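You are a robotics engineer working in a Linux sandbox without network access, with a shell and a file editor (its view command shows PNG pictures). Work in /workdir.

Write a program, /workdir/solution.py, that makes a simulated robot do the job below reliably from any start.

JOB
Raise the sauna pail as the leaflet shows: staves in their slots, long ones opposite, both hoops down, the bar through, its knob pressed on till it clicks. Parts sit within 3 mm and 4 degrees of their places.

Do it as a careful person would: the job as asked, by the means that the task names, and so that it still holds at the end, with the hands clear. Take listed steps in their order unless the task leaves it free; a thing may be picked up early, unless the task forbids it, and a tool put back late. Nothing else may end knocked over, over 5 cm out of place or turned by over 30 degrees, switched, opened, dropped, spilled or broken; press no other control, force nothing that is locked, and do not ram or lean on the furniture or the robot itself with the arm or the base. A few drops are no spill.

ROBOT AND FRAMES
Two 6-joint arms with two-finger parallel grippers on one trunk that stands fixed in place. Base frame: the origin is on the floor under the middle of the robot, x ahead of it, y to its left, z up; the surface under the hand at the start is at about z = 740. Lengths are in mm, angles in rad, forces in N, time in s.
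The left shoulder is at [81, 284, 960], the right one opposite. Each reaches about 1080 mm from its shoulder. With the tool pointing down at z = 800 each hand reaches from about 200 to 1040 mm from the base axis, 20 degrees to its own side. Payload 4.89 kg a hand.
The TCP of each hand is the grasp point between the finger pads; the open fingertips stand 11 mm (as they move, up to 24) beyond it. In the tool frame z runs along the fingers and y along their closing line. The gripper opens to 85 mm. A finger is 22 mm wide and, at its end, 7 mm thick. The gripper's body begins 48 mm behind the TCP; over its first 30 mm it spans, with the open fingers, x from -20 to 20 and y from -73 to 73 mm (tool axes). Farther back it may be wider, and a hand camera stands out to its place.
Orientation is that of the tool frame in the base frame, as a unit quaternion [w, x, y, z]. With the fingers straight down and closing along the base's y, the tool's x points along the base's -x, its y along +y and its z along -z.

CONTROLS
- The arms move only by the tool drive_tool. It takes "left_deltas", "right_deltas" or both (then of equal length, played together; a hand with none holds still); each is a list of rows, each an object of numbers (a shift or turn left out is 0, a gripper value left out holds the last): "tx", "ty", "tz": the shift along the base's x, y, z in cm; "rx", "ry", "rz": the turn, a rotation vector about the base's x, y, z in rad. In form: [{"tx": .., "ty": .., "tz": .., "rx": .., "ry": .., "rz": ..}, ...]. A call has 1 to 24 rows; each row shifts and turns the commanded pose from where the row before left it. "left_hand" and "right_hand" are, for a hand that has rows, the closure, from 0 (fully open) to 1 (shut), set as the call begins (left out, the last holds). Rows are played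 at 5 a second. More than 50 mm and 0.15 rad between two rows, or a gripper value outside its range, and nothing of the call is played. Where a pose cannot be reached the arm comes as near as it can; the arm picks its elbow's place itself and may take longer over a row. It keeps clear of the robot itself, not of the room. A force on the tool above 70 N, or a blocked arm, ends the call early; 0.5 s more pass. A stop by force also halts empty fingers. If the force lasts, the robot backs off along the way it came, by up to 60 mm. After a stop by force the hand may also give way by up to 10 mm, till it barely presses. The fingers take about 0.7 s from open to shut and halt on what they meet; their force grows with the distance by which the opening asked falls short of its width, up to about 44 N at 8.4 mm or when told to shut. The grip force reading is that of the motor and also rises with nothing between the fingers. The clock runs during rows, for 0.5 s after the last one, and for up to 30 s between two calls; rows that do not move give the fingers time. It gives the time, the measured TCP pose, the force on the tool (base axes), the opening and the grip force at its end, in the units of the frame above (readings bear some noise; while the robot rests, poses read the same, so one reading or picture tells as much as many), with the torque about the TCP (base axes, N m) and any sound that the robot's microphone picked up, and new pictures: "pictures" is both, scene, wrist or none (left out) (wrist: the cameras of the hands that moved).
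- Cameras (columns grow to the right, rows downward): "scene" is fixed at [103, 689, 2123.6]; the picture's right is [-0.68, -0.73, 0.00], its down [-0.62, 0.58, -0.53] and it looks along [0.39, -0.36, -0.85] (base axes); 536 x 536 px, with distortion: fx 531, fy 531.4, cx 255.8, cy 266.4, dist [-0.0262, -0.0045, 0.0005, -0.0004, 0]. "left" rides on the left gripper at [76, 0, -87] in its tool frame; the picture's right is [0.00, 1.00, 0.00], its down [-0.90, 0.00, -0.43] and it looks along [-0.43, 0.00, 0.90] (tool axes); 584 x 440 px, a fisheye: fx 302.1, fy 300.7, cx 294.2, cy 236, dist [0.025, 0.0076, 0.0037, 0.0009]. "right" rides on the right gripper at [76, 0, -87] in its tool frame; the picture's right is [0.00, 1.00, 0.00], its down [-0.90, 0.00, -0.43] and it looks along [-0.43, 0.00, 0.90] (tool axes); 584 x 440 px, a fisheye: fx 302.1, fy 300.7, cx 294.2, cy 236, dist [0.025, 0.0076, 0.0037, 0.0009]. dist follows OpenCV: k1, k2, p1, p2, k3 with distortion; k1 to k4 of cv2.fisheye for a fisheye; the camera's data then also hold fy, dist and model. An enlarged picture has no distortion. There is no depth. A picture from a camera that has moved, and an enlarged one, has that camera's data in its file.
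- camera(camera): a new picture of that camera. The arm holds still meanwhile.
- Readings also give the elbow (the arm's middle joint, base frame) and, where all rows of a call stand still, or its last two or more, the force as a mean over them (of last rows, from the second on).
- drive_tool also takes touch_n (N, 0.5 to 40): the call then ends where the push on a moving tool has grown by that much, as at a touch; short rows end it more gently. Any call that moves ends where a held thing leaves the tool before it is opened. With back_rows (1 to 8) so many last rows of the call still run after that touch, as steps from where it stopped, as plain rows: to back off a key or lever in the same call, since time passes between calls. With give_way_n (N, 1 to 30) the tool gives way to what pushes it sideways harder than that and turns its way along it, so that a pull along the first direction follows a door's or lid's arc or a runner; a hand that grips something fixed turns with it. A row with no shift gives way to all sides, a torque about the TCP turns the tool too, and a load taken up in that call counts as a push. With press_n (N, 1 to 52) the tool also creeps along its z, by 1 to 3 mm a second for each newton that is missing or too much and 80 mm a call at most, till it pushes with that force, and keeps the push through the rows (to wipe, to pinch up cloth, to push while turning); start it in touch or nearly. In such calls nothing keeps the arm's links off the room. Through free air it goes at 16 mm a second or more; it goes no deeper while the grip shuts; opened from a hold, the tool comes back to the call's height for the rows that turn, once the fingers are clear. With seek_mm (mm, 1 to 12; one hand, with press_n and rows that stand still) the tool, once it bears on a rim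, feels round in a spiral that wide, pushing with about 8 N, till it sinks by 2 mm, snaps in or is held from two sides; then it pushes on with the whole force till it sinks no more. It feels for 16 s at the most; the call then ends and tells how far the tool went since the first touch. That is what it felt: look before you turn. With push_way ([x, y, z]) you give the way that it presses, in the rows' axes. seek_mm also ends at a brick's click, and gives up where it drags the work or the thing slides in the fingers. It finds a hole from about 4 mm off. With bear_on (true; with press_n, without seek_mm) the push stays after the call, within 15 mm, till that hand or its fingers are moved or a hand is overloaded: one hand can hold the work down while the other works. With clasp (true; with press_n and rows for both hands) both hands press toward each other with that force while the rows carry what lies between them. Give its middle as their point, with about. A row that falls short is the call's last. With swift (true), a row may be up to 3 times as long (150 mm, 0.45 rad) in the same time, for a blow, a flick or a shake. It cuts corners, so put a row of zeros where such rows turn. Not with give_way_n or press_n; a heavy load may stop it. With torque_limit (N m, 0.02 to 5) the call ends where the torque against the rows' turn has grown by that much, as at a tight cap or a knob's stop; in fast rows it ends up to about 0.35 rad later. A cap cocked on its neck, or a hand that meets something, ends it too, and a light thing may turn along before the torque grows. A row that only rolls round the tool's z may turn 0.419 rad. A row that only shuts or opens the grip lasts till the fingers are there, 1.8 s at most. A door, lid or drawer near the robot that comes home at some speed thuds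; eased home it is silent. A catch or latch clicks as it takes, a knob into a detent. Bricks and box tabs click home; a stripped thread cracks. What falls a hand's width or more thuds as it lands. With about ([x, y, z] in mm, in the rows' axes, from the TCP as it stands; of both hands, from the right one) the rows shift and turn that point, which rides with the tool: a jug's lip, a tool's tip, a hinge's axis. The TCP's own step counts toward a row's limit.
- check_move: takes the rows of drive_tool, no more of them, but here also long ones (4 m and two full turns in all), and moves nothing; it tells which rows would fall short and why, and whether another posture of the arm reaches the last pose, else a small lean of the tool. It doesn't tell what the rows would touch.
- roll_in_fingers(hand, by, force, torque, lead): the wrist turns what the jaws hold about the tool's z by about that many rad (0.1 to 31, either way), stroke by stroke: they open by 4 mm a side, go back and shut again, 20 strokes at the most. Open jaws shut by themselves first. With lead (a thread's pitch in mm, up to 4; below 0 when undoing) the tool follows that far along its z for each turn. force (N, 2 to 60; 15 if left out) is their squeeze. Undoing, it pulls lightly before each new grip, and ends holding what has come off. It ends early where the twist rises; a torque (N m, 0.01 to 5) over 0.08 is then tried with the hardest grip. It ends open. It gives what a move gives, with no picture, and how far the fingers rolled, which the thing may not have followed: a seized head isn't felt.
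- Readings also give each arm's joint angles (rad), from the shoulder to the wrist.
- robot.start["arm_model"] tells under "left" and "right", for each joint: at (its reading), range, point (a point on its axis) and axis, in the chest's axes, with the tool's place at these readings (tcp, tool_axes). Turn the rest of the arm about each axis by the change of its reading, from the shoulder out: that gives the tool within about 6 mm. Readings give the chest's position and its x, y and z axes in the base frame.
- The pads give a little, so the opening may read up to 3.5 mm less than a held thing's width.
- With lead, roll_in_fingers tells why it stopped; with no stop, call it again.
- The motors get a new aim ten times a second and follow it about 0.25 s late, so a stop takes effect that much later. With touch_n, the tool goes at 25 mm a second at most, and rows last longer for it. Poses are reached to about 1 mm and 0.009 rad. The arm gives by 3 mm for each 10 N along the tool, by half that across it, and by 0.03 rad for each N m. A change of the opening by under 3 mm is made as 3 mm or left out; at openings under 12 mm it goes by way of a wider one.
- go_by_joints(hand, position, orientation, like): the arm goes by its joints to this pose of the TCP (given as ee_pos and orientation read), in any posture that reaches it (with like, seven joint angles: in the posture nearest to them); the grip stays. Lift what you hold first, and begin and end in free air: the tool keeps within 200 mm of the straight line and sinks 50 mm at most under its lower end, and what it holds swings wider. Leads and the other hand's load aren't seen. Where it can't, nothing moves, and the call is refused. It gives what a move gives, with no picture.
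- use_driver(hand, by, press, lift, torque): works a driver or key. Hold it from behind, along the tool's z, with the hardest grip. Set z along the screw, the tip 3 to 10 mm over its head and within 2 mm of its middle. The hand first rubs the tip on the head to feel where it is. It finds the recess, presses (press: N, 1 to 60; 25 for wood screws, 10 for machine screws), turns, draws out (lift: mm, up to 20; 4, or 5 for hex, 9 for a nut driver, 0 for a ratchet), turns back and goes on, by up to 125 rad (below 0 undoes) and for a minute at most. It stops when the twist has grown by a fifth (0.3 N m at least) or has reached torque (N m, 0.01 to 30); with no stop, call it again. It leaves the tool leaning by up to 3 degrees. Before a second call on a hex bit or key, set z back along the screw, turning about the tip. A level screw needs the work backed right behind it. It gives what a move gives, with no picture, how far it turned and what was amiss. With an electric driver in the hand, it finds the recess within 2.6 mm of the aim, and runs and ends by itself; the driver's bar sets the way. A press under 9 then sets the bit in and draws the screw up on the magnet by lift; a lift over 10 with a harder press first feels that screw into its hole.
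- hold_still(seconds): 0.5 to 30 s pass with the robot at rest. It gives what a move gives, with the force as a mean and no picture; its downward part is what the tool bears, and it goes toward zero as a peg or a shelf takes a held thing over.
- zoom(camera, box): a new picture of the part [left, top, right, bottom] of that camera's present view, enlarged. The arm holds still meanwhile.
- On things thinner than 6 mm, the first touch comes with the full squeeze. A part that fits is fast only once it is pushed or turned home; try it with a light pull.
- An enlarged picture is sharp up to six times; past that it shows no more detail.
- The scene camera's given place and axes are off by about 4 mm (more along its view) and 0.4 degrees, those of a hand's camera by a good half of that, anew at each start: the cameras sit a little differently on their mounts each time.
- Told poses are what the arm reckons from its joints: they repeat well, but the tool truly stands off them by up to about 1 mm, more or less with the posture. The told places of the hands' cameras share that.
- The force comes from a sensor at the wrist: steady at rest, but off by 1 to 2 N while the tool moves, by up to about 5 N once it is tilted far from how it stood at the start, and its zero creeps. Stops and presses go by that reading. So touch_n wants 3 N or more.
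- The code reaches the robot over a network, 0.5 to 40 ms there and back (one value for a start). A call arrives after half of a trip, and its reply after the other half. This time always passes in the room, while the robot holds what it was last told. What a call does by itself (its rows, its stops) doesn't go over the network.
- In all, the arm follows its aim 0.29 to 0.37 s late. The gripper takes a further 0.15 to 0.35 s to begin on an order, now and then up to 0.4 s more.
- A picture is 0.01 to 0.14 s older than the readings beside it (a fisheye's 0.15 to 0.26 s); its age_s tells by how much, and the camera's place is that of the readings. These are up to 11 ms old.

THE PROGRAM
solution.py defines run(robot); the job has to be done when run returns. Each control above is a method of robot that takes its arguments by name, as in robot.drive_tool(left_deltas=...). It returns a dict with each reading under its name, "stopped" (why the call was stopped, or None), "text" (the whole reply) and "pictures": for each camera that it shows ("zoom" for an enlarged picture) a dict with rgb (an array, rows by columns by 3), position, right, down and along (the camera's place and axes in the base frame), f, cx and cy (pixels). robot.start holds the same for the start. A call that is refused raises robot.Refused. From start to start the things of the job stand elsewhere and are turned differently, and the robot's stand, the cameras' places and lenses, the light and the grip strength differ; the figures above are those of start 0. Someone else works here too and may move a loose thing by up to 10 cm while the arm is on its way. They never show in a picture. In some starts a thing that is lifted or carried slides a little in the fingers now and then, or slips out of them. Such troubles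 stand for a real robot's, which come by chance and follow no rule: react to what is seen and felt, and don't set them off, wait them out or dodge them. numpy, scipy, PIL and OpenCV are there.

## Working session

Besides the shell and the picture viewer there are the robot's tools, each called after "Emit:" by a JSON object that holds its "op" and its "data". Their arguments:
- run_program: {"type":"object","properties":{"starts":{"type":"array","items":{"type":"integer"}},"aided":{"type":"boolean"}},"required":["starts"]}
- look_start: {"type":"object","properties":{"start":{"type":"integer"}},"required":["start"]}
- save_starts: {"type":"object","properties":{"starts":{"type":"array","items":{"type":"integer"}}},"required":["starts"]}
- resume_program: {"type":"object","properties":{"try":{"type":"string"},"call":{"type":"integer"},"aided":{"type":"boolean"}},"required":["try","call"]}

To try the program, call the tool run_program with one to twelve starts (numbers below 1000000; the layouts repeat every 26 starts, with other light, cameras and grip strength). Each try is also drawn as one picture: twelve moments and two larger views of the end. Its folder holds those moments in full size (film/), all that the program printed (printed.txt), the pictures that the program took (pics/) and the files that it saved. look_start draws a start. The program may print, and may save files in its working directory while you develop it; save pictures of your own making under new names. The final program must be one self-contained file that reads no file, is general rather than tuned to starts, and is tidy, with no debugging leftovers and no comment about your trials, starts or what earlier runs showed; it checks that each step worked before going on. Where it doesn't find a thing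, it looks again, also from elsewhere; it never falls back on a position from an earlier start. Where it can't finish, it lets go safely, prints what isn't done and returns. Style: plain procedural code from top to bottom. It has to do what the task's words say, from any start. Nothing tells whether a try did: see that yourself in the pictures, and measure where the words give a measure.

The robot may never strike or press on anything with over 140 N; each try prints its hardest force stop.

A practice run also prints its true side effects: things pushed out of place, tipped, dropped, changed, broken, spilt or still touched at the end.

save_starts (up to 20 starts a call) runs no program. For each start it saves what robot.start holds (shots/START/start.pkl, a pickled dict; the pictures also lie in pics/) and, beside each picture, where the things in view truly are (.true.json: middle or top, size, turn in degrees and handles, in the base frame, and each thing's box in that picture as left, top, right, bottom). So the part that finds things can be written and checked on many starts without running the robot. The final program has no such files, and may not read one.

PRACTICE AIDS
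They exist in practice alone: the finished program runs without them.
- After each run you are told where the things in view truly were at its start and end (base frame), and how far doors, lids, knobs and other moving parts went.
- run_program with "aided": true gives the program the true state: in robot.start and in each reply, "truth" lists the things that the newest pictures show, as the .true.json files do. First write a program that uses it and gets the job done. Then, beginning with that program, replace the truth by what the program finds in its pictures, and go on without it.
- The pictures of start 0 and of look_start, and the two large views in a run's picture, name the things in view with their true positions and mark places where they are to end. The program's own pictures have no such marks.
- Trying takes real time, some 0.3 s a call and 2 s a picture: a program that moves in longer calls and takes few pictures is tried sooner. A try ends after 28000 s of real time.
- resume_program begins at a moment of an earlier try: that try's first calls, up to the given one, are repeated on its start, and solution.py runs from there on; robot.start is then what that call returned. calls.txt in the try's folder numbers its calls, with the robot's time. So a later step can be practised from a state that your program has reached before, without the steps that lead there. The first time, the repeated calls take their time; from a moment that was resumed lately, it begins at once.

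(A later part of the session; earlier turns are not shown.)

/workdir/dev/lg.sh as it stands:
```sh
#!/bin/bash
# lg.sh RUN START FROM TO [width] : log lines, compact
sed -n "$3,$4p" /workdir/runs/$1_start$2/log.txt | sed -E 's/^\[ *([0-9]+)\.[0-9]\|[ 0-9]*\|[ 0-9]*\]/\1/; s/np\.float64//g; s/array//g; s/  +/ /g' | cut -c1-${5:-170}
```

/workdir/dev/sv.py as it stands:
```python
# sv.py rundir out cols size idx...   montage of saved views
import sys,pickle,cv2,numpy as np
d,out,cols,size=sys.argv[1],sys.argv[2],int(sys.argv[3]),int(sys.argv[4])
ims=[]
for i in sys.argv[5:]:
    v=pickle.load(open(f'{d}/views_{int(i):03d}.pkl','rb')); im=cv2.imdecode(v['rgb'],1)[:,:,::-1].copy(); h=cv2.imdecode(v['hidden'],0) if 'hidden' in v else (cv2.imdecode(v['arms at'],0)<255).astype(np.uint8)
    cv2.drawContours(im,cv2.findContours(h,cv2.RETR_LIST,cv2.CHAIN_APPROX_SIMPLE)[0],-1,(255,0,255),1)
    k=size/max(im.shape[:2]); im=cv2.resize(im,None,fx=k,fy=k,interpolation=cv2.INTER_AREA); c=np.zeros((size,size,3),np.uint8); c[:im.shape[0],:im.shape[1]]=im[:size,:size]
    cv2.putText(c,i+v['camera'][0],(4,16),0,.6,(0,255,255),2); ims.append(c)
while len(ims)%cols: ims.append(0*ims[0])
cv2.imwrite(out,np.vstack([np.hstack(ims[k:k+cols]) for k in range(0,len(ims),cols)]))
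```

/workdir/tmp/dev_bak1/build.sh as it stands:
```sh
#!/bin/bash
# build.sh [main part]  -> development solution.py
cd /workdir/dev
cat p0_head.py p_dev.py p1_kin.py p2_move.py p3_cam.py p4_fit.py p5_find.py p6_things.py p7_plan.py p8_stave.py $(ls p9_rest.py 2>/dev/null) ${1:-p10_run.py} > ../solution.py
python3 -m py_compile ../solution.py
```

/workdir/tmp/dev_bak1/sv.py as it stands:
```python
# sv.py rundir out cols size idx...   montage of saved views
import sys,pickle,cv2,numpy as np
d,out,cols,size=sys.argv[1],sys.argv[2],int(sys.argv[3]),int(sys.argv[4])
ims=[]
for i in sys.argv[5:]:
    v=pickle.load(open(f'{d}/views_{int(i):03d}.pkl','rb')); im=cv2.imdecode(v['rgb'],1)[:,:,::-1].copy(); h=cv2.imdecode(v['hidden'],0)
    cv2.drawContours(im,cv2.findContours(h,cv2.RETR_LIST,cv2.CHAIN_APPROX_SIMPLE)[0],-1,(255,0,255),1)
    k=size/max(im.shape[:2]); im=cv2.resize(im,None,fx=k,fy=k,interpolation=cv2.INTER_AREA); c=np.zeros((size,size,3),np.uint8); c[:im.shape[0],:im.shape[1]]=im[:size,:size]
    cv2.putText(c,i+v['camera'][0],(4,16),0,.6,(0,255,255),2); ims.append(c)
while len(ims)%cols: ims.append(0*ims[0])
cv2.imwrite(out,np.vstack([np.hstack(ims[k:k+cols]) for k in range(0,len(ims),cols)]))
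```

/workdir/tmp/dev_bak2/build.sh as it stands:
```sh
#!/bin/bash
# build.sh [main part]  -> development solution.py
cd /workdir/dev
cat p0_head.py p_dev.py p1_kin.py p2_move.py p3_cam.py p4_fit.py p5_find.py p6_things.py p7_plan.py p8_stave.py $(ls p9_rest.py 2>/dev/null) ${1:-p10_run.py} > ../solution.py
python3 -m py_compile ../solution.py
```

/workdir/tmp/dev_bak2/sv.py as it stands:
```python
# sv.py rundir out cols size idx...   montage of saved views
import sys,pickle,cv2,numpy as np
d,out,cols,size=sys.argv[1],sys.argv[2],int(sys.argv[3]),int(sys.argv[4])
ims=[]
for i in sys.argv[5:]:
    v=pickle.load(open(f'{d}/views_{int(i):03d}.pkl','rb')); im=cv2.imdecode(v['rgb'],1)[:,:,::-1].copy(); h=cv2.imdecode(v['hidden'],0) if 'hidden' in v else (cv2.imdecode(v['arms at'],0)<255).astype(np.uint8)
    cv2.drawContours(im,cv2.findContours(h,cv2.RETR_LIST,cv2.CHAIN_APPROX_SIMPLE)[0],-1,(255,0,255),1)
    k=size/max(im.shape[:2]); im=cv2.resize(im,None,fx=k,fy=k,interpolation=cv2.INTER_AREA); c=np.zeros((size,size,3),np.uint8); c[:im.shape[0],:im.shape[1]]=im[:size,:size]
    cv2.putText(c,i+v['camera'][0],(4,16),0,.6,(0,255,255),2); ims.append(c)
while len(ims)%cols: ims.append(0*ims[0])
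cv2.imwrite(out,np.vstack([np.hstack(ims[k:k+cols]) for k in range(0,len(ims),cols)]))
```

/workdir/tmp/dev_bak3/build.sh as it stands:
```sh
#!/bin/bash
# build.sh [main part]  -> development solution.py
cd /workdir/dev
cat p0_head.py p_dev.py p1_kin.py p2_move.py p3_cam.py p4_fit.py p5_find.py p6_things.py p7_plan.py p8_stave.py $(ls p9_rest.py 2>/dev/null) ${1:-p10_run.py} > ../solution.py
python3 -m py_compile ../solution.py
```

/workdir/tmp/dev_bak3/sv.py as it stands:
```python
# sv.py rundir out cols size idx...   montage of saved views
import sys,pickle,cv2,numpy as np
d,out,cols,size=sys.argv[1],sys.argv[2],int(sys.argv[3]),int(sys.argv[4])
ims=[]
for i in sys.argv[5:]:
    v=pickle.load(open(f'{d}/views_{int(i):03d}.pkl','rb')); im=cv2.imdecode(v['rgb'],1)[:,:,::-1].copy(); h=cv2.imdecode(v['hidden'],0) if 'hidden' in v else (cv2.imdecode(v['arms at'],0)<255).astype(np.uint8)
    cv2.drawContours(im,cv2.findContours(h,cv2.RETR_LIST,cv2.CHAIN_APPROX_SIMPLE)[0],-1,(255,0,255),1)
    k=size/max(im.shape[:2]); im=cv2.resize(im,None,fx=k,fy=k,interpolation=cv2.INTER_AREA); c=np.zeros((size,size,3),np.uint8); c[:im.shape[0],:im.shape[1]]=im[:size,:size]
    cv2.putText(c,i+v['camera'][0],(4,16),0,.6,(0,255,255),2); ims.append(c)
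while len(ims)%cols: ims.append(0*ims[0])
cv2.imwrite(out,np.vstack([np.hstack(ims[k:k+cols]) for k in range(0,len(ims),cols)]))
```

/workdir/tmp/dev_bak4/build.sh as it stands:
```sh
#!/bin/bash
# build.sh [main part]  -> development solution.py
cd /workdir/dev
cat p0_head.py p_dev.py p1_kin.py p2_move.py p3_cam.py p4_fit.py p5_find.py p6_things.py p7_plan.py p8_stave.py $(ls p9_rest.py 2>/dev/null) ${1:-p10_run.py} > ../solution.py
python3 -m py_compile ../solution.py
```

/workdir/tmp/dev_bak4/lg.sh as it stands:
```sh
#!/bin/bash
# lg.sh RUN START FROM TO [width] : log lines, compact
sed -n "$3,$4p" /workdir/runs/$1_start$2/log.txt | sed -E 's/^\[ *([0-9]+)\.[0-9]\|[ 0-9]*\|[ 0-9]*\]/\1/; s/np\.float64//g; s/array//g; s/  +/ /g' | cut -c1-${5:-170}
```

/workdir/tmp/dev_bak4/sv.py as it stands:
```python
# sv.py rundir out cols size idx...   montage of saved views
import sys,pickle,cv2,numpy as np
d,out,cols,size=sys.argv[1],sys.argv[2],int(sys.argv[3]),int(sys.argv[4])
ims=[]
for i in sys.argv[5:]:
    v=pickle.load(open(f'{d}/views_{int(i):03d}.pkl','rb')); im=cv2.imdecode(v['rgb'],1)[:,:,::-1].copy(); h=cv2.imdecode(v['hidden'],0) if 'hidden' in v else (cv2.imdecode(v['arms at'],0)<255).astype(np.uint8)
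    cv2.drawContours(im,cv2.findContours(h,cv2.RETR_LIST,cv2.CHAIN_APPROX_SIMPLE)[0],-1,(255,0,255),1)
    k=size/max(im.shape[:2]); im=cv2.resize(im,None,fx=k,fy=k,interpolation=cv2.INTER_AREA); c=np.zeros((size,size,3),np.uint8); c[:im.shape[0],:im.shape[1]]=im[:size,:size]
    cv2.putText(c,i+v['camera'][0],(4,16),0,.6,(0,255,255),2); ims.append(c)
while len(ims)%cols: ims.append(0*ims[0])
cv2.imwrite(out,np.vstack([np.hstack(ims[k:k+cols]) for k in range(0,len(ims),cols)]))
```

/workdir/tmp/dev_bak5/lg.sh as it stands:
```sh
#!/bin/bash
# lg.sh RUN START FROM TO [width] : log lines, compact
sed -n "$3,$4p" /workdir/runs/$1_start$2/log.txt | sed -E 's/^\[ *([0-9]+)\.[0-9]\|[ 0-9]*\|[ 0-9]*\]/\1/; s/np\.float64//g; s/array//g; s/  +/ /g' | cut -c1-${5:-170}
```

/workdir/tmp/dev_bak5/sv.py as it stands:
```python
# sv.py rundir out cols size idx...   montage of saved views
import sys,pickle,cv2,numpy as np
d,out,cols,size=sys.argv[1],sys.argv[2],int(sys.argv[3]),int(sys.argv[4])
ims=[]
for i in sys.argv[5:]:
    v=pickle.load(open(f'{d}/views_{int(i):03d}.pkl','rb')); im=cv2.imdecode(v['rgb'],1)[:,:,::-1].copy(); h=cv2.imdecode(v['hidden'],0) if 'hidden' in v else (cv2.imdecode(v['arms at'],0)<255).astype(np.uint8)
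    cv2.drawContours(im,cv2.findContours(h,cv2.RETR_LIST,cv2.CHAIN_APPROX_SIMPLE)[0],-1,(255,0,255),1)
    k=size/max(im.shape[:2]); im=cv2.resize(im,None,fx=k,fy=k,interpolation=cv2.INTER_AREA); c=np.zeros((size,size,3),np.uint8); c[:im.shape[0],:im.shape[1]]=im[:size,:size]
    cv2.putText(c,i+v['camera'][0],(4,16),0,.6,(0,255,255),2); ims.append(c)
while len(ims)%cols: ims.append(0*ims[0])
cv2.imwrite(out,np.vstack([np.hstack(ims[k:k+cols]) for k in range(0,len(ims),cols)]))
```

```bash
cd /workdir; dev/lg.sh 023 39 1 400 150 | grep -v -E "press |trim|guide|down " | head -90
```

```text
1103 === wide calls 747
1110 thing wide 0.92 (([624.87, 395.19, 741.02]), ([-0., 0., 1.])) [0.92 0.92 0. ] 1
1110 pick left wide [624.84 395.23 753.52] 0.8 (([ 0., -0., -1.]), ([-1., 0., -0.])) 26.5
1114 check view 4 0.87 [ 0.3 -0.29 0.03]
1119 shut 5.2 [-0.2 0.4 0.1]
1122 bring wide left 0.5 [708.35 127.84 898.94] [-0.01 -0. -1. ] [0.23 0.61 1.39 2. 1.57 0.82]
1129 held left left views 5 wide 0.77 [-0.41 0.22 -0.6 ] [ 0.83 0.21 -0. ] w 5.2 [0.8]
1132 TEXT ['heard: thud'] {'left_hand': 0.2941176470588235}
1132 DROPPED wide (-20, 60, 0)
1132 TROUBLE the part slipped out of the left hand
1135 === wide calls 771
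1146 hoop wide views 7 [(0.33, -1), (0.29, 0), (0.22, 19), (0.17, 41), (0.24, 59), (0.28, 79), (0.25, 100), (0.32, 123), (0.28, 135), (0.29, 144), (0.
1146 === wide calls 779
1153 thing wide 0.27 (([730.98, 72.37, 741.51]), ([0.02, 0. , 1. ])) [0.27 0. ] 11
1153 thing wide 0.8 (([714.92, 95.39, 821.81]), ([-0.59, 0.61, 0.53])) [0.8 0.45 0.34 0.33] 11
1160 thing wide 0.84 (([714.81, 95.39, 821.65]), ([-0.59, 0.61, 0.53])) [0.84 0.2 0. ] 14
1160 pick left wide [707.44 102.97 828.31] 1.3 (([ 0.59, -0.61, -0.53]), ([-0.32, 0.43, -0.84])) 26.5
1165 check view 17 0.7 [-0.07 0.49 0.59]
1170 shut 5.2 [-1.1 -1.5 -0.9]
1173 bring wide left 0.5 [665.81 50.02 899.03] [ 0. 0.01 -1. ] [ 0.36 0.61 1.4 2.01 1.58 -1.21]
1181 held left left views 18 wide 0.76 [-0.83 0.27 -1.29] [-0.25 0.23 -0. ] w 5.2 [0.79]
1185 DROPPED wide (-110, -40, 0)
1185 TROUBLE the part slipped out of the left hand
1190 === wide calls 810
1202 hoop wide views 20 [(0.36, -1), (0.36, -1), (0.19, 33), (0.17, 42), (0.18, 63), (0.24, 87), (0.24, 95), (0.28, 120), (0.27, 129), (0.3, 144), (0.
1202 === wide calls 818
1209 thing wide 0.5 (([ 654.16, -238.39, 736.81]), ([0.05, 0.04, 1. ])) [0.5 0.22 0. ] 24
1209 thing wide 0.76 (([692.15, 51.2 , 820.37]), ([-0.84, 0.03, 0.54])) [0.76 0.75 0.46 0.37] 24
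1217 thing wide 0.82 (([691.7 , 50.87, 821.71]), ([-0.84, 0.03, 0.54])) [0.82 0.21 0. ] 27
1217 pick right wide [681.21 51.19 828.51] 1.9 (([ 0.84, -0.03, -0.54]), ([ 0.54, -0.07, 0.84])) 26.5
1226 check view 30 0.83 [1. 0.37 0.04]
1231 shut 5.2 [-1.4 1.8 0. ]
1233 bring wide right 0.6 [708.31 -28.21 898.2 ] [-0. 0. -1.] [0.37 0.72 1.22 1.93 1.57 0.96]
1247 held right right views 31 wide 0.77 [-1.04 1.25 -1.22] [-0.24 0.3 0. ] w 4.9 [0.8]
1272 hoop wide views 33 [(0.58, 0), (0.55, -1), (0.24, 20), (0.2, 36), (0.22, 58), (0.24, 77), (0.26, 106), (0.28, 124), (0.28, 127), (0.3, 144), (0.3
1272 === narrow calls 863
1278 thing narrow 0.83 (([ 656.1 , -233.99, 740.02]), ([-0., 0., 1.])) [0.83 0.82 0. ] 37
1278 pick right narrow [ 656.09 -233.96 747.52] 0.9 (([ 0., -0., -1.]), ([-1., 0., -0.])) 26.5
1282 check view 40 0.8 [-0.2 -0.09 0.33]
1287 shut 4.9 [-0.3 0.7 -0.4]
1290 bring narrow right 0.6 [711.89 -26.7 898.61] [-0.01 0. -1. ] [0.36 0.73 1.2 1.92 1.57 0.96]
1293 held right right views 41 narrow 0.68 [ 1.75 -1.18 -0.84] [-0.07 -0.15 -0. ] w 4.3 [0.71]
1297 DROPPED narrow (-45, -10, 0)
1297 TROUBLE the part slipped out of the right hand
1299 === narrow calls 886
1310 hoop narrow views 43 [(0.3, 74), (0.3, 74), (0.25, 91), (0.26, 94), (0.31, 115), (0.32, 118), (0.32, 133), (0.29, 139), (0.33, 148), (0.32, 156),
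1310 === narrow calls 894
1317 thing narrow 0.26 (([766.28, 52.85, 741.16]), ([-0.05, -0.01, 1. ])) [0.26 0. ] 47
1317 thing narrow 0.7 (([707.38, 46.93, 829.45]), ([-0.85, -0.04, 0.53])) [0.7 0.42 0.4 0.38] 47
1327 thing narrow 0.75 (([707.39, 46.96, 829.4 ]), ([-0.85, -0.05, 0.53])) [0.75 0.24 0. ] 50
1327 pick left narrow [701.03 46.62 833.35] 3.1 (([ 0.85, 0.05, -0.53]), ([0.49, 0.31, 0.82])) 26.5
1334 check view 53 0.75 [-0.7 0.32 0.37]
1339 shut 4.3 [-2. 0.8 -0.9]
1341 bring narrow left 0.5 [669.11 49.29 898.74] [ 0. 0.01 -1. ] [ 0.36 0.62 1.39 2.01 1.58 -1.21]
1346 held left left views 54 narrow 0.65 [-0.29 0.6 -1.23] [-0.37 -1.1 0. ] w 4.3 [0.68]
1350 DROPPED narrow (15, -120, 0)
1350 TROUBLE the part slipped out of the left hand
1356 === narrow calls 925
1368 hoop narrow views 56 [(0.31, 75), (0.31, 75), (0.25, 86), (0.22, 96), (0.28, 115), (0.31, 121), (0.32, 127), (0.3, 141), (0.33, 148), (0.33, 166)
1368 === narrow calls 933
1376 thing narrow 0.28 (([766.54, 6.38, 738.95]), ([ 0.02, -0. , 1. ])) [0.28 0. ] 60
1376 thing narrow 0.71 (([761.69, -26.62, 819.76]), ([ 0.01, -0.87, 0.5 ])) [0.71 0.39 0.37 0.34] 60
1382 thing narrow 0.76 (([761.96, -26.75, 819.97]), ([ 0.01, -0.87, 0.5 ])) [0.76 0. ] 63
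1382 pick right narrow [762.05 -33.25 823.71] 1.6 (([-0.01, 0.87, -0.5 ]), ([-0.06, -0.5 , -0.86])) 26.5
1389 check view 66 0.61 [-0.61 0.84 0.32]
1394 shut 4.9 [ 2.4 -0.2 -0.2]
1396 bring narrow right 0.6 [709.63 -25.26 899.44] [-0. 0. -1.] [0.37 0.72 1.2 1.93 1.57 0.96]
1406 held right right views 67 narrow 0.7 [-0.72 0.61 0. ] [-0.06 -0.35 -0. ] w 4.9 [0.73]
1428 hoop narrow views 69 [(0.59, 73), (0.6, 73), (0.33, 84), (0.25, 100), (0.28, 115), (0.3, 121), (0.3, 133), (0.27, 136), (0.32, 148), (0.31, 157),
1428 === bar calls 975
1448 base views 73 0.77 [-0.14 -0.06 1.12] deg 0.15 [0.51 0.51 0.53 0.53 0.66 0.77 0.74 0.54 0.52 0.53 0.5 ]
1458 thing bar 0.79 (([585.11, 150.39, 760.54]), ([ 0., -1., 0.])) [0.79 0.79 0.71 0.42] 77
1458 pick left bar [585.13 65.39 760.7 ] 1.0 (([ 0. , -0.26, -0.97]), ([-0. , 0.97, -0.26])) 46.0
1464 check view 80 0.6 [ 0.3 -0.6 0.28]
1470 shut 25.9 [-0.4 -0.4 -0.1]
1473 bring bar left 0.6 [759.7 157.19 934.54] [ 0. -0.25 -0.97] [ 0.1 0.62 1.31 1.96 1.32 -1.47]
1476 held left left views 81 bar 0.64 [-0.44 0.46 -1.12] [ 0.78 0.14 -0. ] w 25.9 [0.67]
1481 DROPPED bar (-40, -150, 70)
1481 TROUBLE the part slipped out of the left hand
1483 === bar calls 1010
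1490 thing bar 0.49 (([879.33, 230. , 756.91]), ([-0. , 1. , 0.01])) [0.49 0.47 0.42 0.34] 83
1490 thing bar 0.44 (([793.34, 455.14, 736.45]), ([-0.02, -1. , 0.05])) [0.44 0.4 0.34 0.34] 83
1546 easel 0.74 [228. -92. -24.17] -0.12186934340514748
1546 survey 0 views 86 []
1546 thing bar 0.42 (([880.44, 229.64, 755.31]), ([-0. , 1. , 0.01])) [0.42 0.41 0.39 0.36] 86
1546 thing knob 0.86 (([ 673.66, -378.93, 741.26]), ([0.01, 0. , 1. ])) [0.86 0.75 0.65 0.63] 86
1562 thing bar 0.28 (([ 792.26, -181.84, 755.84]), ([-0.05, 1. , 0.06])) [0.28 0.25 0.13 0.11] 140
1562 thing bar 0.34 (([ 842.47, -125.45, 734.56]), ([-0.23, 0.44, 0.87])) [0.34 0.33 0.32 0.31] 140
1588 easel 0.76 [228. -92. -24.17] -0.12186934340514748
1588 survey 0 views 143 []
```

```bash
cd /workdir; python3 dev/sv.py runs/023_start39 tmp/a.png 3 400 83 84 85 140 141 142; grep -c "easel" runs/023_start39/log.txt; grep "easel" runs/023_start39/log.txt | cut -c20-90 | sed -n '1p;$p'
```

```text
28
easel 0.74 [228.   -92.   -24.17] -0.12186934340514748
easel 0.78 [230.   -88.   -24.17] -0.12186934340514748
```

View /workdir/tmp/a.png

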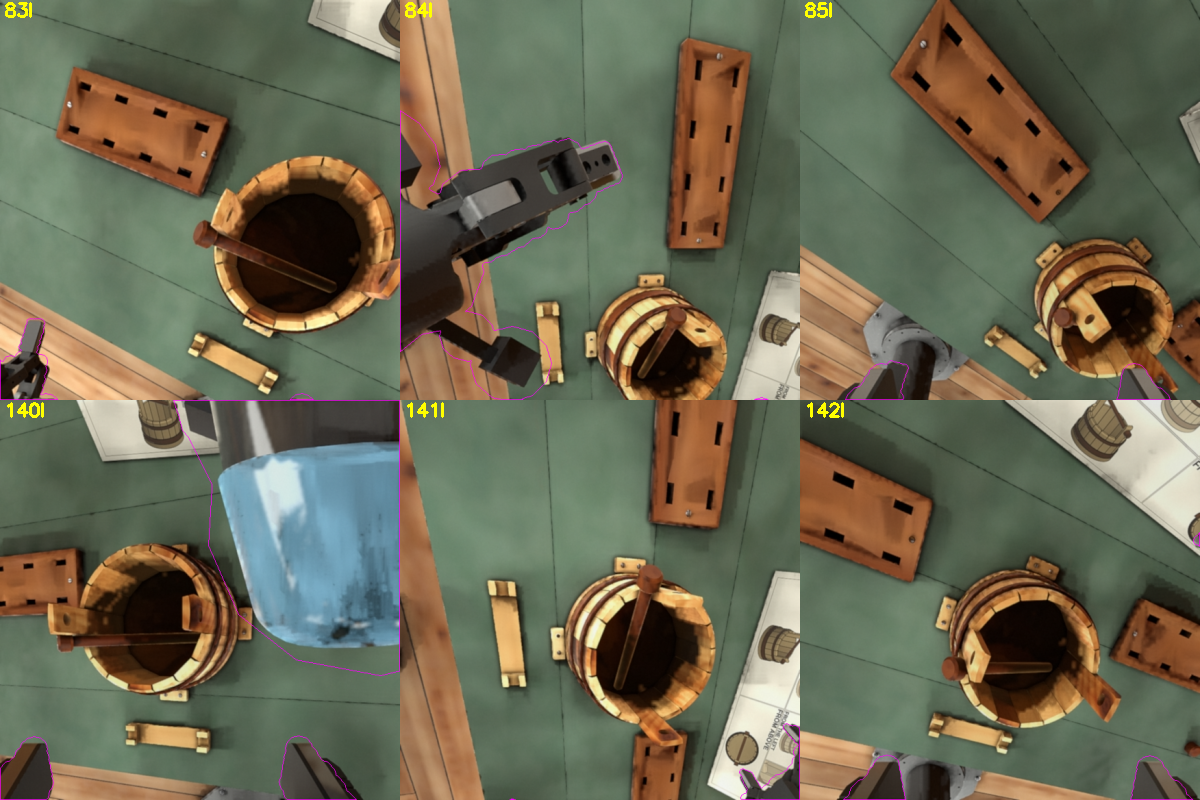

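```bash
cd /workdir; wc -l dev/p*.py; cat dev/build.sh
```

```text
   109 dev/p0_head.py
    53 dev/p10_run.py
   193 dev/p1_kin.py
   158 dev/p2_move.py
   116 dev/p3_cam.py
   127 dev/p4_fit.py
   397 dev/p5_find.py
   244 dev/p6_things.py
   286 dev/p7_plan.py
   641 dev/p8_stave.py
   519 dev/p9_rest.py
    16 dev/p_dev.py
    21 dev/picks.py
  2880 total
#!/bin/bash
# build.sh [extra part]  -> development solution.py
cd /workdir/dev
cat p0_head.py p_dev.py p1_kin.py p2_move.py p3_cam.py p4_fit.py p5_find.py p6_things.py p7_plan.py p8_stave.py p9_rest.py p10_run.py $1 > ../solution.py
python3 -m py_compile ../solution.py
```

```bash
cd /workdir/dev; cat p0_head.py p_dev.py p2_move.py p10_run.py
```

```text
"""Raise the sauna pail: staves into the base, both hoops down, the bar through, the knob on.

Lengths are in mm, angles in rad. Poses are 4 x 4 matrices in the robot's base frame.
"""
import itertools

import cv2
import numpy as np
from scipy.ndimage import gaussian_filter
from scipy.spatial import ConvexHull
from scipy.spatial.transform import Rotation

cv2.setNumThreads(1)

EX, EY, EZ = np.eye(3)
ATTITUDES = Rotation.random(2500, random_state=0).as_matrix()
HANDS = ("left", "right")
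SIDE = {"left": 1.0, "right": -1.0}
OTHER = {"left": "right", "right": "left"}

# ---------------------------------------------------------------- sizes of the parts
TABLE = 740.0
BASE_HEIGHT, BASE_RADIUS, RACK_HEIGHT = 24.0, 98.0, 22.0
SLOTS, SLOT_RADIUS, SLOT_LENGTH, SLOT_WIDTH = 16, 84.0, 20.6, 8.6
PITCH = 2 * np.pi / SLOTS
# A stave's frame lies in its shoulder: x points out of the pail and z up the stave.
TENON, STEP, TOP = 14.0, 73.0, {"short": 109.0, "long": 179.0}
LOWER_RADIUS, UPPER_RADIUS, HOLE_HEIGHT, HOLE_RADIUS = 91.0, 88.0, 153.5, 7.5
LONG_SLOTS = (4, 12)
# A hoop's frame lies in the middle of its foot. Sizes are inner radius, outer radius and height.
HOOP_SIZES = {"wide": (91.8, 95.8, 25.0), "narrow": (88.6, 92.5, 15.0)}
HOOP_SEATS = {"wide": 0.0, "narrow": STEP}
# The bar's frame lies under its head and z points to its tip; the knob's lies in its mouth and z points inward.
BAR_RADIUS, BAR_LENGTH, HEAD_RADIUS, HEAD_LENGTH = 6.0, 188.0, 12.0, 18.0
KNOB_RADIUS, KNOB_LENGTH, MOUTH_RADIUS = 13.0, 20.0, 7.5
FITTERS = {"wide": HANDS, "narrow": HANDS, "bar": ("left",), "knob": ("right",)}
NAMES = {"wide": "wide hoop", "narrow": "narrow hoop", "bar": "bar", "knob": "knob", "pail": "whole pail"}

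# What the program knows at present, filled in as it goes.
arms = {}
world = {}


# ---------------------------------------------------------------- geometry
def unit(v):
    v = np.asarray(v, float)
    return v / (np.linalg.norm(v, axis=-1, keepdims=True) + 1e-12)


def heading(angle):
    return np.stack([np.cos(angle), np.sin(angle), np.zeros_like(angle)], -1)


def pose_of(p, R=None):
    p = np.asarray(p, float)
    R = np.eye(3) if R is None else R
    T = np.zeros(np.broadcast_shapes(p.shape[:-1], R.shape[:-2]) + (4, 4))
    T[..., :3, :3], T[..., :3, 3], T[..., 3, 3] = R, p, 1
    return T


def axes_from(z, y):
    """The rotation with this z axis whose y axis is nearest to y."""
    z, y = np.broadcast_arrays(unit(z), np.asarray(y, float))
    y = unit(y - z * (y * z).sum(-1, keepdims=True))
    return np.stack([np.cross(y, z), y, z], -1)


def rotation(vector):
    vector = np.asarray(vector, float)
    return Rotation.from_rotvec(vector.reshape(-1, 3)).as_matrix().reshape(vector.shape[:-1] + (3, 3))


def turn_between(A, B):
    """Rotation vector, in base axes, that takes pose A to pose B."""
    R = B[..., :3, :3] @ np.swapaxes(A[..., :3, :3], -1, -2)
    return Rotation.from_matrix(R.reshape(-1, 3, 3)).as_rotvec().reshape(R.shape[:-2] + (3,))


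def turned(vector, about=(0, 0, 0)):
    R = rotation(vector)
    return pose_of(np.asarray(about, float) - R @ np.asarray(about, float), R)


def shift(x=0.0, y=0.0, z=0.0):
    return pose_of(np.stack(np.broadcast_arrays(x, y, z), -1))


def invert(T):
    R = np.swapaxes(T[..., :3, :3], -1, -2)
    return pose_of(-(R @ T[..., :3, 3:])[..., 0], R)


def apply(T, points):
    points = np.asarray(points, float)
    if points.ndim == 1:
        return T[..., :3, :3] @ points + T[..., :3, 3]
    return points @ np.swapaxes(T[..., :3, :3], -1, -2) + T[..., None, :3, 3]


def length(v):
    return np.linalg.norm(v, axis=-1)


def grid(*values):
    """All combinations of the values, one flat array for each argument."""
    return [a.ravel() for a in np.meshgrid(*[np.asarray(v, float) for v in values], indexing="ij")]


import pickle, time, os
np.set_printoptions(precision=2, suppress=True, linewidth=220)
LOG = open("log.txt", "w"); T0 = time.time(); NV = [0]
def trace(*a):
    print("[%6.1f|%4.0f|%4.0f]" % (world.get("clock", 0), time.time() - T0, time.process_time()), *a, file=LOG, flush=True)
def trace_reply(reply, paths, ends, options):
    world["calls"] = world.get("calls", 0) + 1
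    extra = [l for l in reply["text"].split("\n") if not l.startswith(("left_", "right_", "chest", "clock", "stops so far")) and "allow a turn" not in l]
    if extra and not (len(extra) == 1 and "changed by as much" in extra[0]): trace("   TEXT", [e[:260] for e in extra], {k: v for k, v in options.items()})
def trace_view(view):
    NV[0] += 1; view["n"] = NV[0]; world["calls"] = world.get("calls", 0) + 1
    v = dict(view); v["rgb"] = cv2.imencode(".png", view["rgb"])[1]; v["arms at"] = cv2.imencode(".png", view["arms at"])[1]; v["held"] = {h: arms[h]["held"] for h in HANDS}
    v["arms"] = {h: {k: arms[h][k] for k in ("pose", "width", "q")} for h in HANDS}
    pickle.dump(v, open("views_%03d.pkl" % NV[0], "wb"))
def snapshot():
    pickle.dump((world, {h: {k: v for k, v in arms[h].items()} for h in HANDS}, NV[0]), open("state_%04d.pkl" % world["calls"], "wb"))
# ---------------------------------------------------------------- moving
def read(reply):
    for hand in HANDS:
        w, x, y, z = reply[hand + "_orientation"]
        arms[hand].update(pose=pose_of(reply[hand + "_ee_pos"], Rotation.from_quat([x, y, z, w]).as_matrix()),
                          q=np.delete(reply[hand + "_joint angles"], 2), width=reply[hand + "_width"],
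                          force=np.array(reply[hand + "_ft_force"]), moment=np.array(reply[hand + "_moment"]))
    world["heard"] += "".join(line for line in reply.get("text", "").splitlines() if line.startswith("heard"))
    world["clock"] = reply["clock"]  #DEV
    return reply


def drive(robot, paths, widths=None, still=0, **options):
    """Plays a list of tool poses for each hand, then rows at rest. Returns the last reply."""
    count = max(len(path) for path in paths.values()) + still
    rows, ends = {}, {}
    for hand, path in paths.items():
        poses = np.array([arms[hand]["aim"]] + list(path))
        steps = np.zeros((count, 6))
        if len(path):
            steps[:len(path)] = np.hstack([np.diff(poses[:, :3, 3], axis=0) / 10, turn_between(poses[:-1], poses[1:])])
        rows[hand] = [dict(zip(("tx", "ty", "tz", "rx", "ry", "rz"), map(float, step))) for step in steps]
        ends[hand] = poses[-1]
    for hand, width in (widths or {}).items():
        options[hand + "_hand"] = float(np.clip(1 - width / OPEN, 0, 1))
    for first in range(0, count, 24):
        reply = read(robot.drive_tool(**{hand + "_deltas": rows[hand][first:first + 24] for hand in paths}, **options))
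        trace_reply(reply, paths, ends, options)  #DEV
        if reply["stopped"]:
            break
    for hand in paths:
        arm = arms[hand]
        give = 5 + 0.6 * length(arm["force"])
        astray = length((arm["pose"] - ends[hand])[:3, 3]) > give or length(turn_between(arm["pose"], ends[hand])) > 0.1
        arm["aim"] = arm["pose"] if reply["stopped"] or astray or "press_n" in options else ends[hand]
    return reply


def straight(start, end, step=30.0):
    way, turn = (end - start)[:3, 3], turn_between(start, end)
    count = int(np.ceil(max(length(way) / step, length(turn) / min(0.14, step / 100), 1)))
    t = np.arange(1, count + 1)[:, None] / count
    return pose_of(start[:3, 3] + t * way, rotation(t * turn) @ start[:3, :3])


def go(robot, hand, *poses, step=30.0, width=None, **options):
    """Moves the tool along straight lines through the poses."""
    corners = [arms[hand]["aim"]] + list(poses)
    path = np.concatenate([straight(a, b, step) for a, b in zip(corners, corners[1:])])
    return drive(robot, {hand: path}, None if width is None else {hand: width}, **options)


def set_width(robot, hand, width):
    drive(robot, {hand: []}, {hand: width}, still=1)
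    return arms[hand]["width"]


def along_route(route, t):
    """Postures at the fractions t of a route through the postures given."""
    route = np.array(route)
    way = np.append(0, np.cumsum(length(np.diff(route, axis=0) * [2.5, 2.5, 1.5, 1, 1, 1]) + 1e-6))
    return np.stack([np.interp(t * way[-1], way, joint) for joint in route.T], -1), way[-1]


def rest_pose(hand):
    return pose_of([540, 480 * SIDE[hand] + 0.4 * world["base"][1, 3], 1040], axes_from(-EZ, EY))


def find_route(hand, goal, boxes, mind_other=True):
    """Postures that lead clear of everything from where the hand is to the posture goal."""
    start = posture(hand)

    def gaps(q):
        gap = room_gap(hand, q, boxes)
        return np.minimum(gap, arm_gap(hand, q) - 25) if mind_other else gap

    def raised(q):
        T = forward(hand, q)[0][0]
        ways = [T @ shift(z=-50), shift(z=60) @ T, shift(-40, 0, 140) @ T, shift(-90, 80 * SIDE[hand], 100) @ T]
        return [[]] + [[a] for a in inverse(hand, np.array(ways)) if within_limits(a) and np.abs(a - q).max() < 1]

    middle = (start + goal) / 2
    rest = np.append(inverse(hand, rest_pose(hand))[0, :5], middle[5])
    middles = [[], [middle + [0, -0.2, 0, -0.2, 0, 0]], [middle + [0, -0.45, 0.1, -0.35, 0, 0]], [rest]]
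    routes = [[start] + a + b + c + [goal] for a in raised(start) for b in middles for c in raised(goal)]
    at_ends = gaps(np.array([start, goal]))
    routes.sort(key=lambda route: along_route(route, 0.0)[1])
    for (most, rise), route in itertools.product(((15, 40), (10, 4)), routes):
        way = along_route(route, 0.0)[1]
        t = np.linspace(0, 1, int(way / 0.07) + 3)
        wanted = np.minimum(most, np.minimum(at_ends[0] + rise * way * t, at_ends[1] + rise * way * (1 - t)) - 1)
        q = along_route(route, t)[0]
        if all((gaps(q[k::4]) >= wanted[k::4]).all() for k in (2, 0, 1, 3) if len(q) > k):
            return route
    return None


def route_rows(routes):
    """The routes as postures, one for each row, easing in and out."""
    for count in itertools.count(1):
        t = np.linspace(0, 1, count + 1)
        t = 0.5 * t + 0.25 * (1 - np.cos(np.pi * t))
        postures = {hand: along_route(route, t)[0] for hand, route in routes.items()}
        pace = 0.0
        for hand, q in postures.items():
            T = forward(hand, q)[0]
            step, turn = (50, 0.17) if len(arms[hand]["load"]) else (100, 0.33)
            pace = max(pace, length(np.diff(T[:, :3, 3], axis=0)).max() / step, np.abs(np.diff(q, axis=0)).max() / turn,
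                       length(turn_between(T[:-1], T[1:])).max() / turn)
        if pace < 1:
            return postures


def follow(robot, routes, goals, widths, still):
    paths = {hand: list(forward(hand, q[1:-1])[0]) + [goals[hand]] if len(q) > 2 else [goals[hand]]
             for hand, q in route_rows(routes).items()}
    widths = {hand: width for hand, width in widths.items() if hand in paths}
    reply = drive(robot, paths, widths, still=still, swift=True)
    return not reply["stopped"] and all(length((arms[hand]["pose"] - goals[hand])[:3, 3]) < 6 for hand in paths)


def travel(robot, goals, widths=None, still=1):
    """Takes one hand or both through free air to tool poses. Tells whether they got there.

    Both go at once if they can, else one after the other; a hand that is in the way goes to its rest pose first.
    """
    widths, boxes = widths or {}, obstacles()
    ends = {hand: inverse(hand, T)[0] for hand, T in goals.items()}
    if not all(wrist_clear(q) for q in ends.values()):
        return False
    if len(goals) == 2:
        routes = {hand: find_route(hand, ends[hand], boxes, mind_other=False) for hand in HANDS}
        if all(routes.values()):
            q = route_rows(routes)
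            gaps = arm_gap("left", q["left"], q["right"])
            if gaps.min() > min(45, gaps[0] - 2, gaps[-1] - 2):
                return follow(robot, routes, goals, widths, still)
    waiting = list(goals)
    movable = [hand for hand in sorted(HANDS, key=lambda hand: hand in goals) if not arms[hand]["engaged"]]
    while waiting:
        moves = [(hand, goals[hand]) for hand in waiting] + [(hand, rest_pose(hand)) for hand in movable]
        for hand, T in moves:
            end = inverse(hand, T)[0]
            route = find_route(hand, end, boxes) if arm_gap(hand, end)[0] > 15 else None
            if route:
                break
        else:
            trace("travel failed", {h: T[:3, 3] for h, T in goals.items()}, ends, world["calls"]); world["goals"] = goals; snapshot()  #DEV
            return False
        arrives = T is goals.get(hand)
        if not follow(robot, {hand: route}, {hand: T}, widths if arrives else {}, still):
            trace("travel cut short", hand, T[:3, 3], world["calls"])  #DEV
            return False
        waiting = [other for other in goals if (not arrives if other == hand else other in waiting)]
        movable = [other for other in movable if arrives or other != hand]
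    return True




# ---------------------------------------------------------------- the job
STEPS = {"wide": fit_hoop, "narrow": fit_hoop, "bar": thread_bar, "knob": press_knob, "pail": true_up}


def finish_pail(robot):
    """Makes the moves of the first step that isn't done, and recovers from trouble, till all are done."""
    troubles = {name: 0 for name in STEPS}
    for _ in range(80):
        name = next((name for name in STEPS if name not in world["fitted"]), None)
        if name is None:
            return
        trace("===", name, "calls", world["calls"])  #DEV
        snapshot()  #DEV
        world["troubles"] = troubles[name]
        try:
            if world["base in doubt"] and not any(arms[hand]["engaged"] for hand in HANDS):
                look_at_base(robot)
            STEPS[name](robot, name)
        except Trouble as trouble:
            trace("TROUBLE", trouble)  #DEV
            world["troubles"] = troubles[name] = troubles[name] + 1
            if troubles[name] > 8:
                raise
            recover(robot)
        if name in world["fitted"]:
            world.update({"bumps": [], "doubts": [], "base in doubt": name == "narrow"})
    raise Trouble("the %s didn't come to sit in its place" % NAMES[name])


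def withdraw(robot):
    """Empties the hands and takes them clear of the work."""
    for hand in HANDS:
        if holds(hand):
            set_down(robot, hand)
        forget_load(hand)
    if "base" in world:
        travel(robot, {hand: rest_pose(hand) for hand in HANDS}, {hand: OPEN for hand in HANDS})


def run(robot):
    try:
        get_ready(robot)
        raise_staves(robot)
        finish_pail(robot)
        print("The pail is raised.")
    except (Trouble, robot.Refused) as trouble:
        missing = ["%d staves" % (SLOTS - len(world["placed"]))] * (len(world["placed"]) < SLOTS)
        missing += [NAMES[name] for name in STEPS if name not in world["fitted"]]
        print("Stopped, as %s. Not done: %s." % (trouble, ", ".join(missing)))
    withdraw(robot)
    trace("END", world["calls"])  #DEV
```

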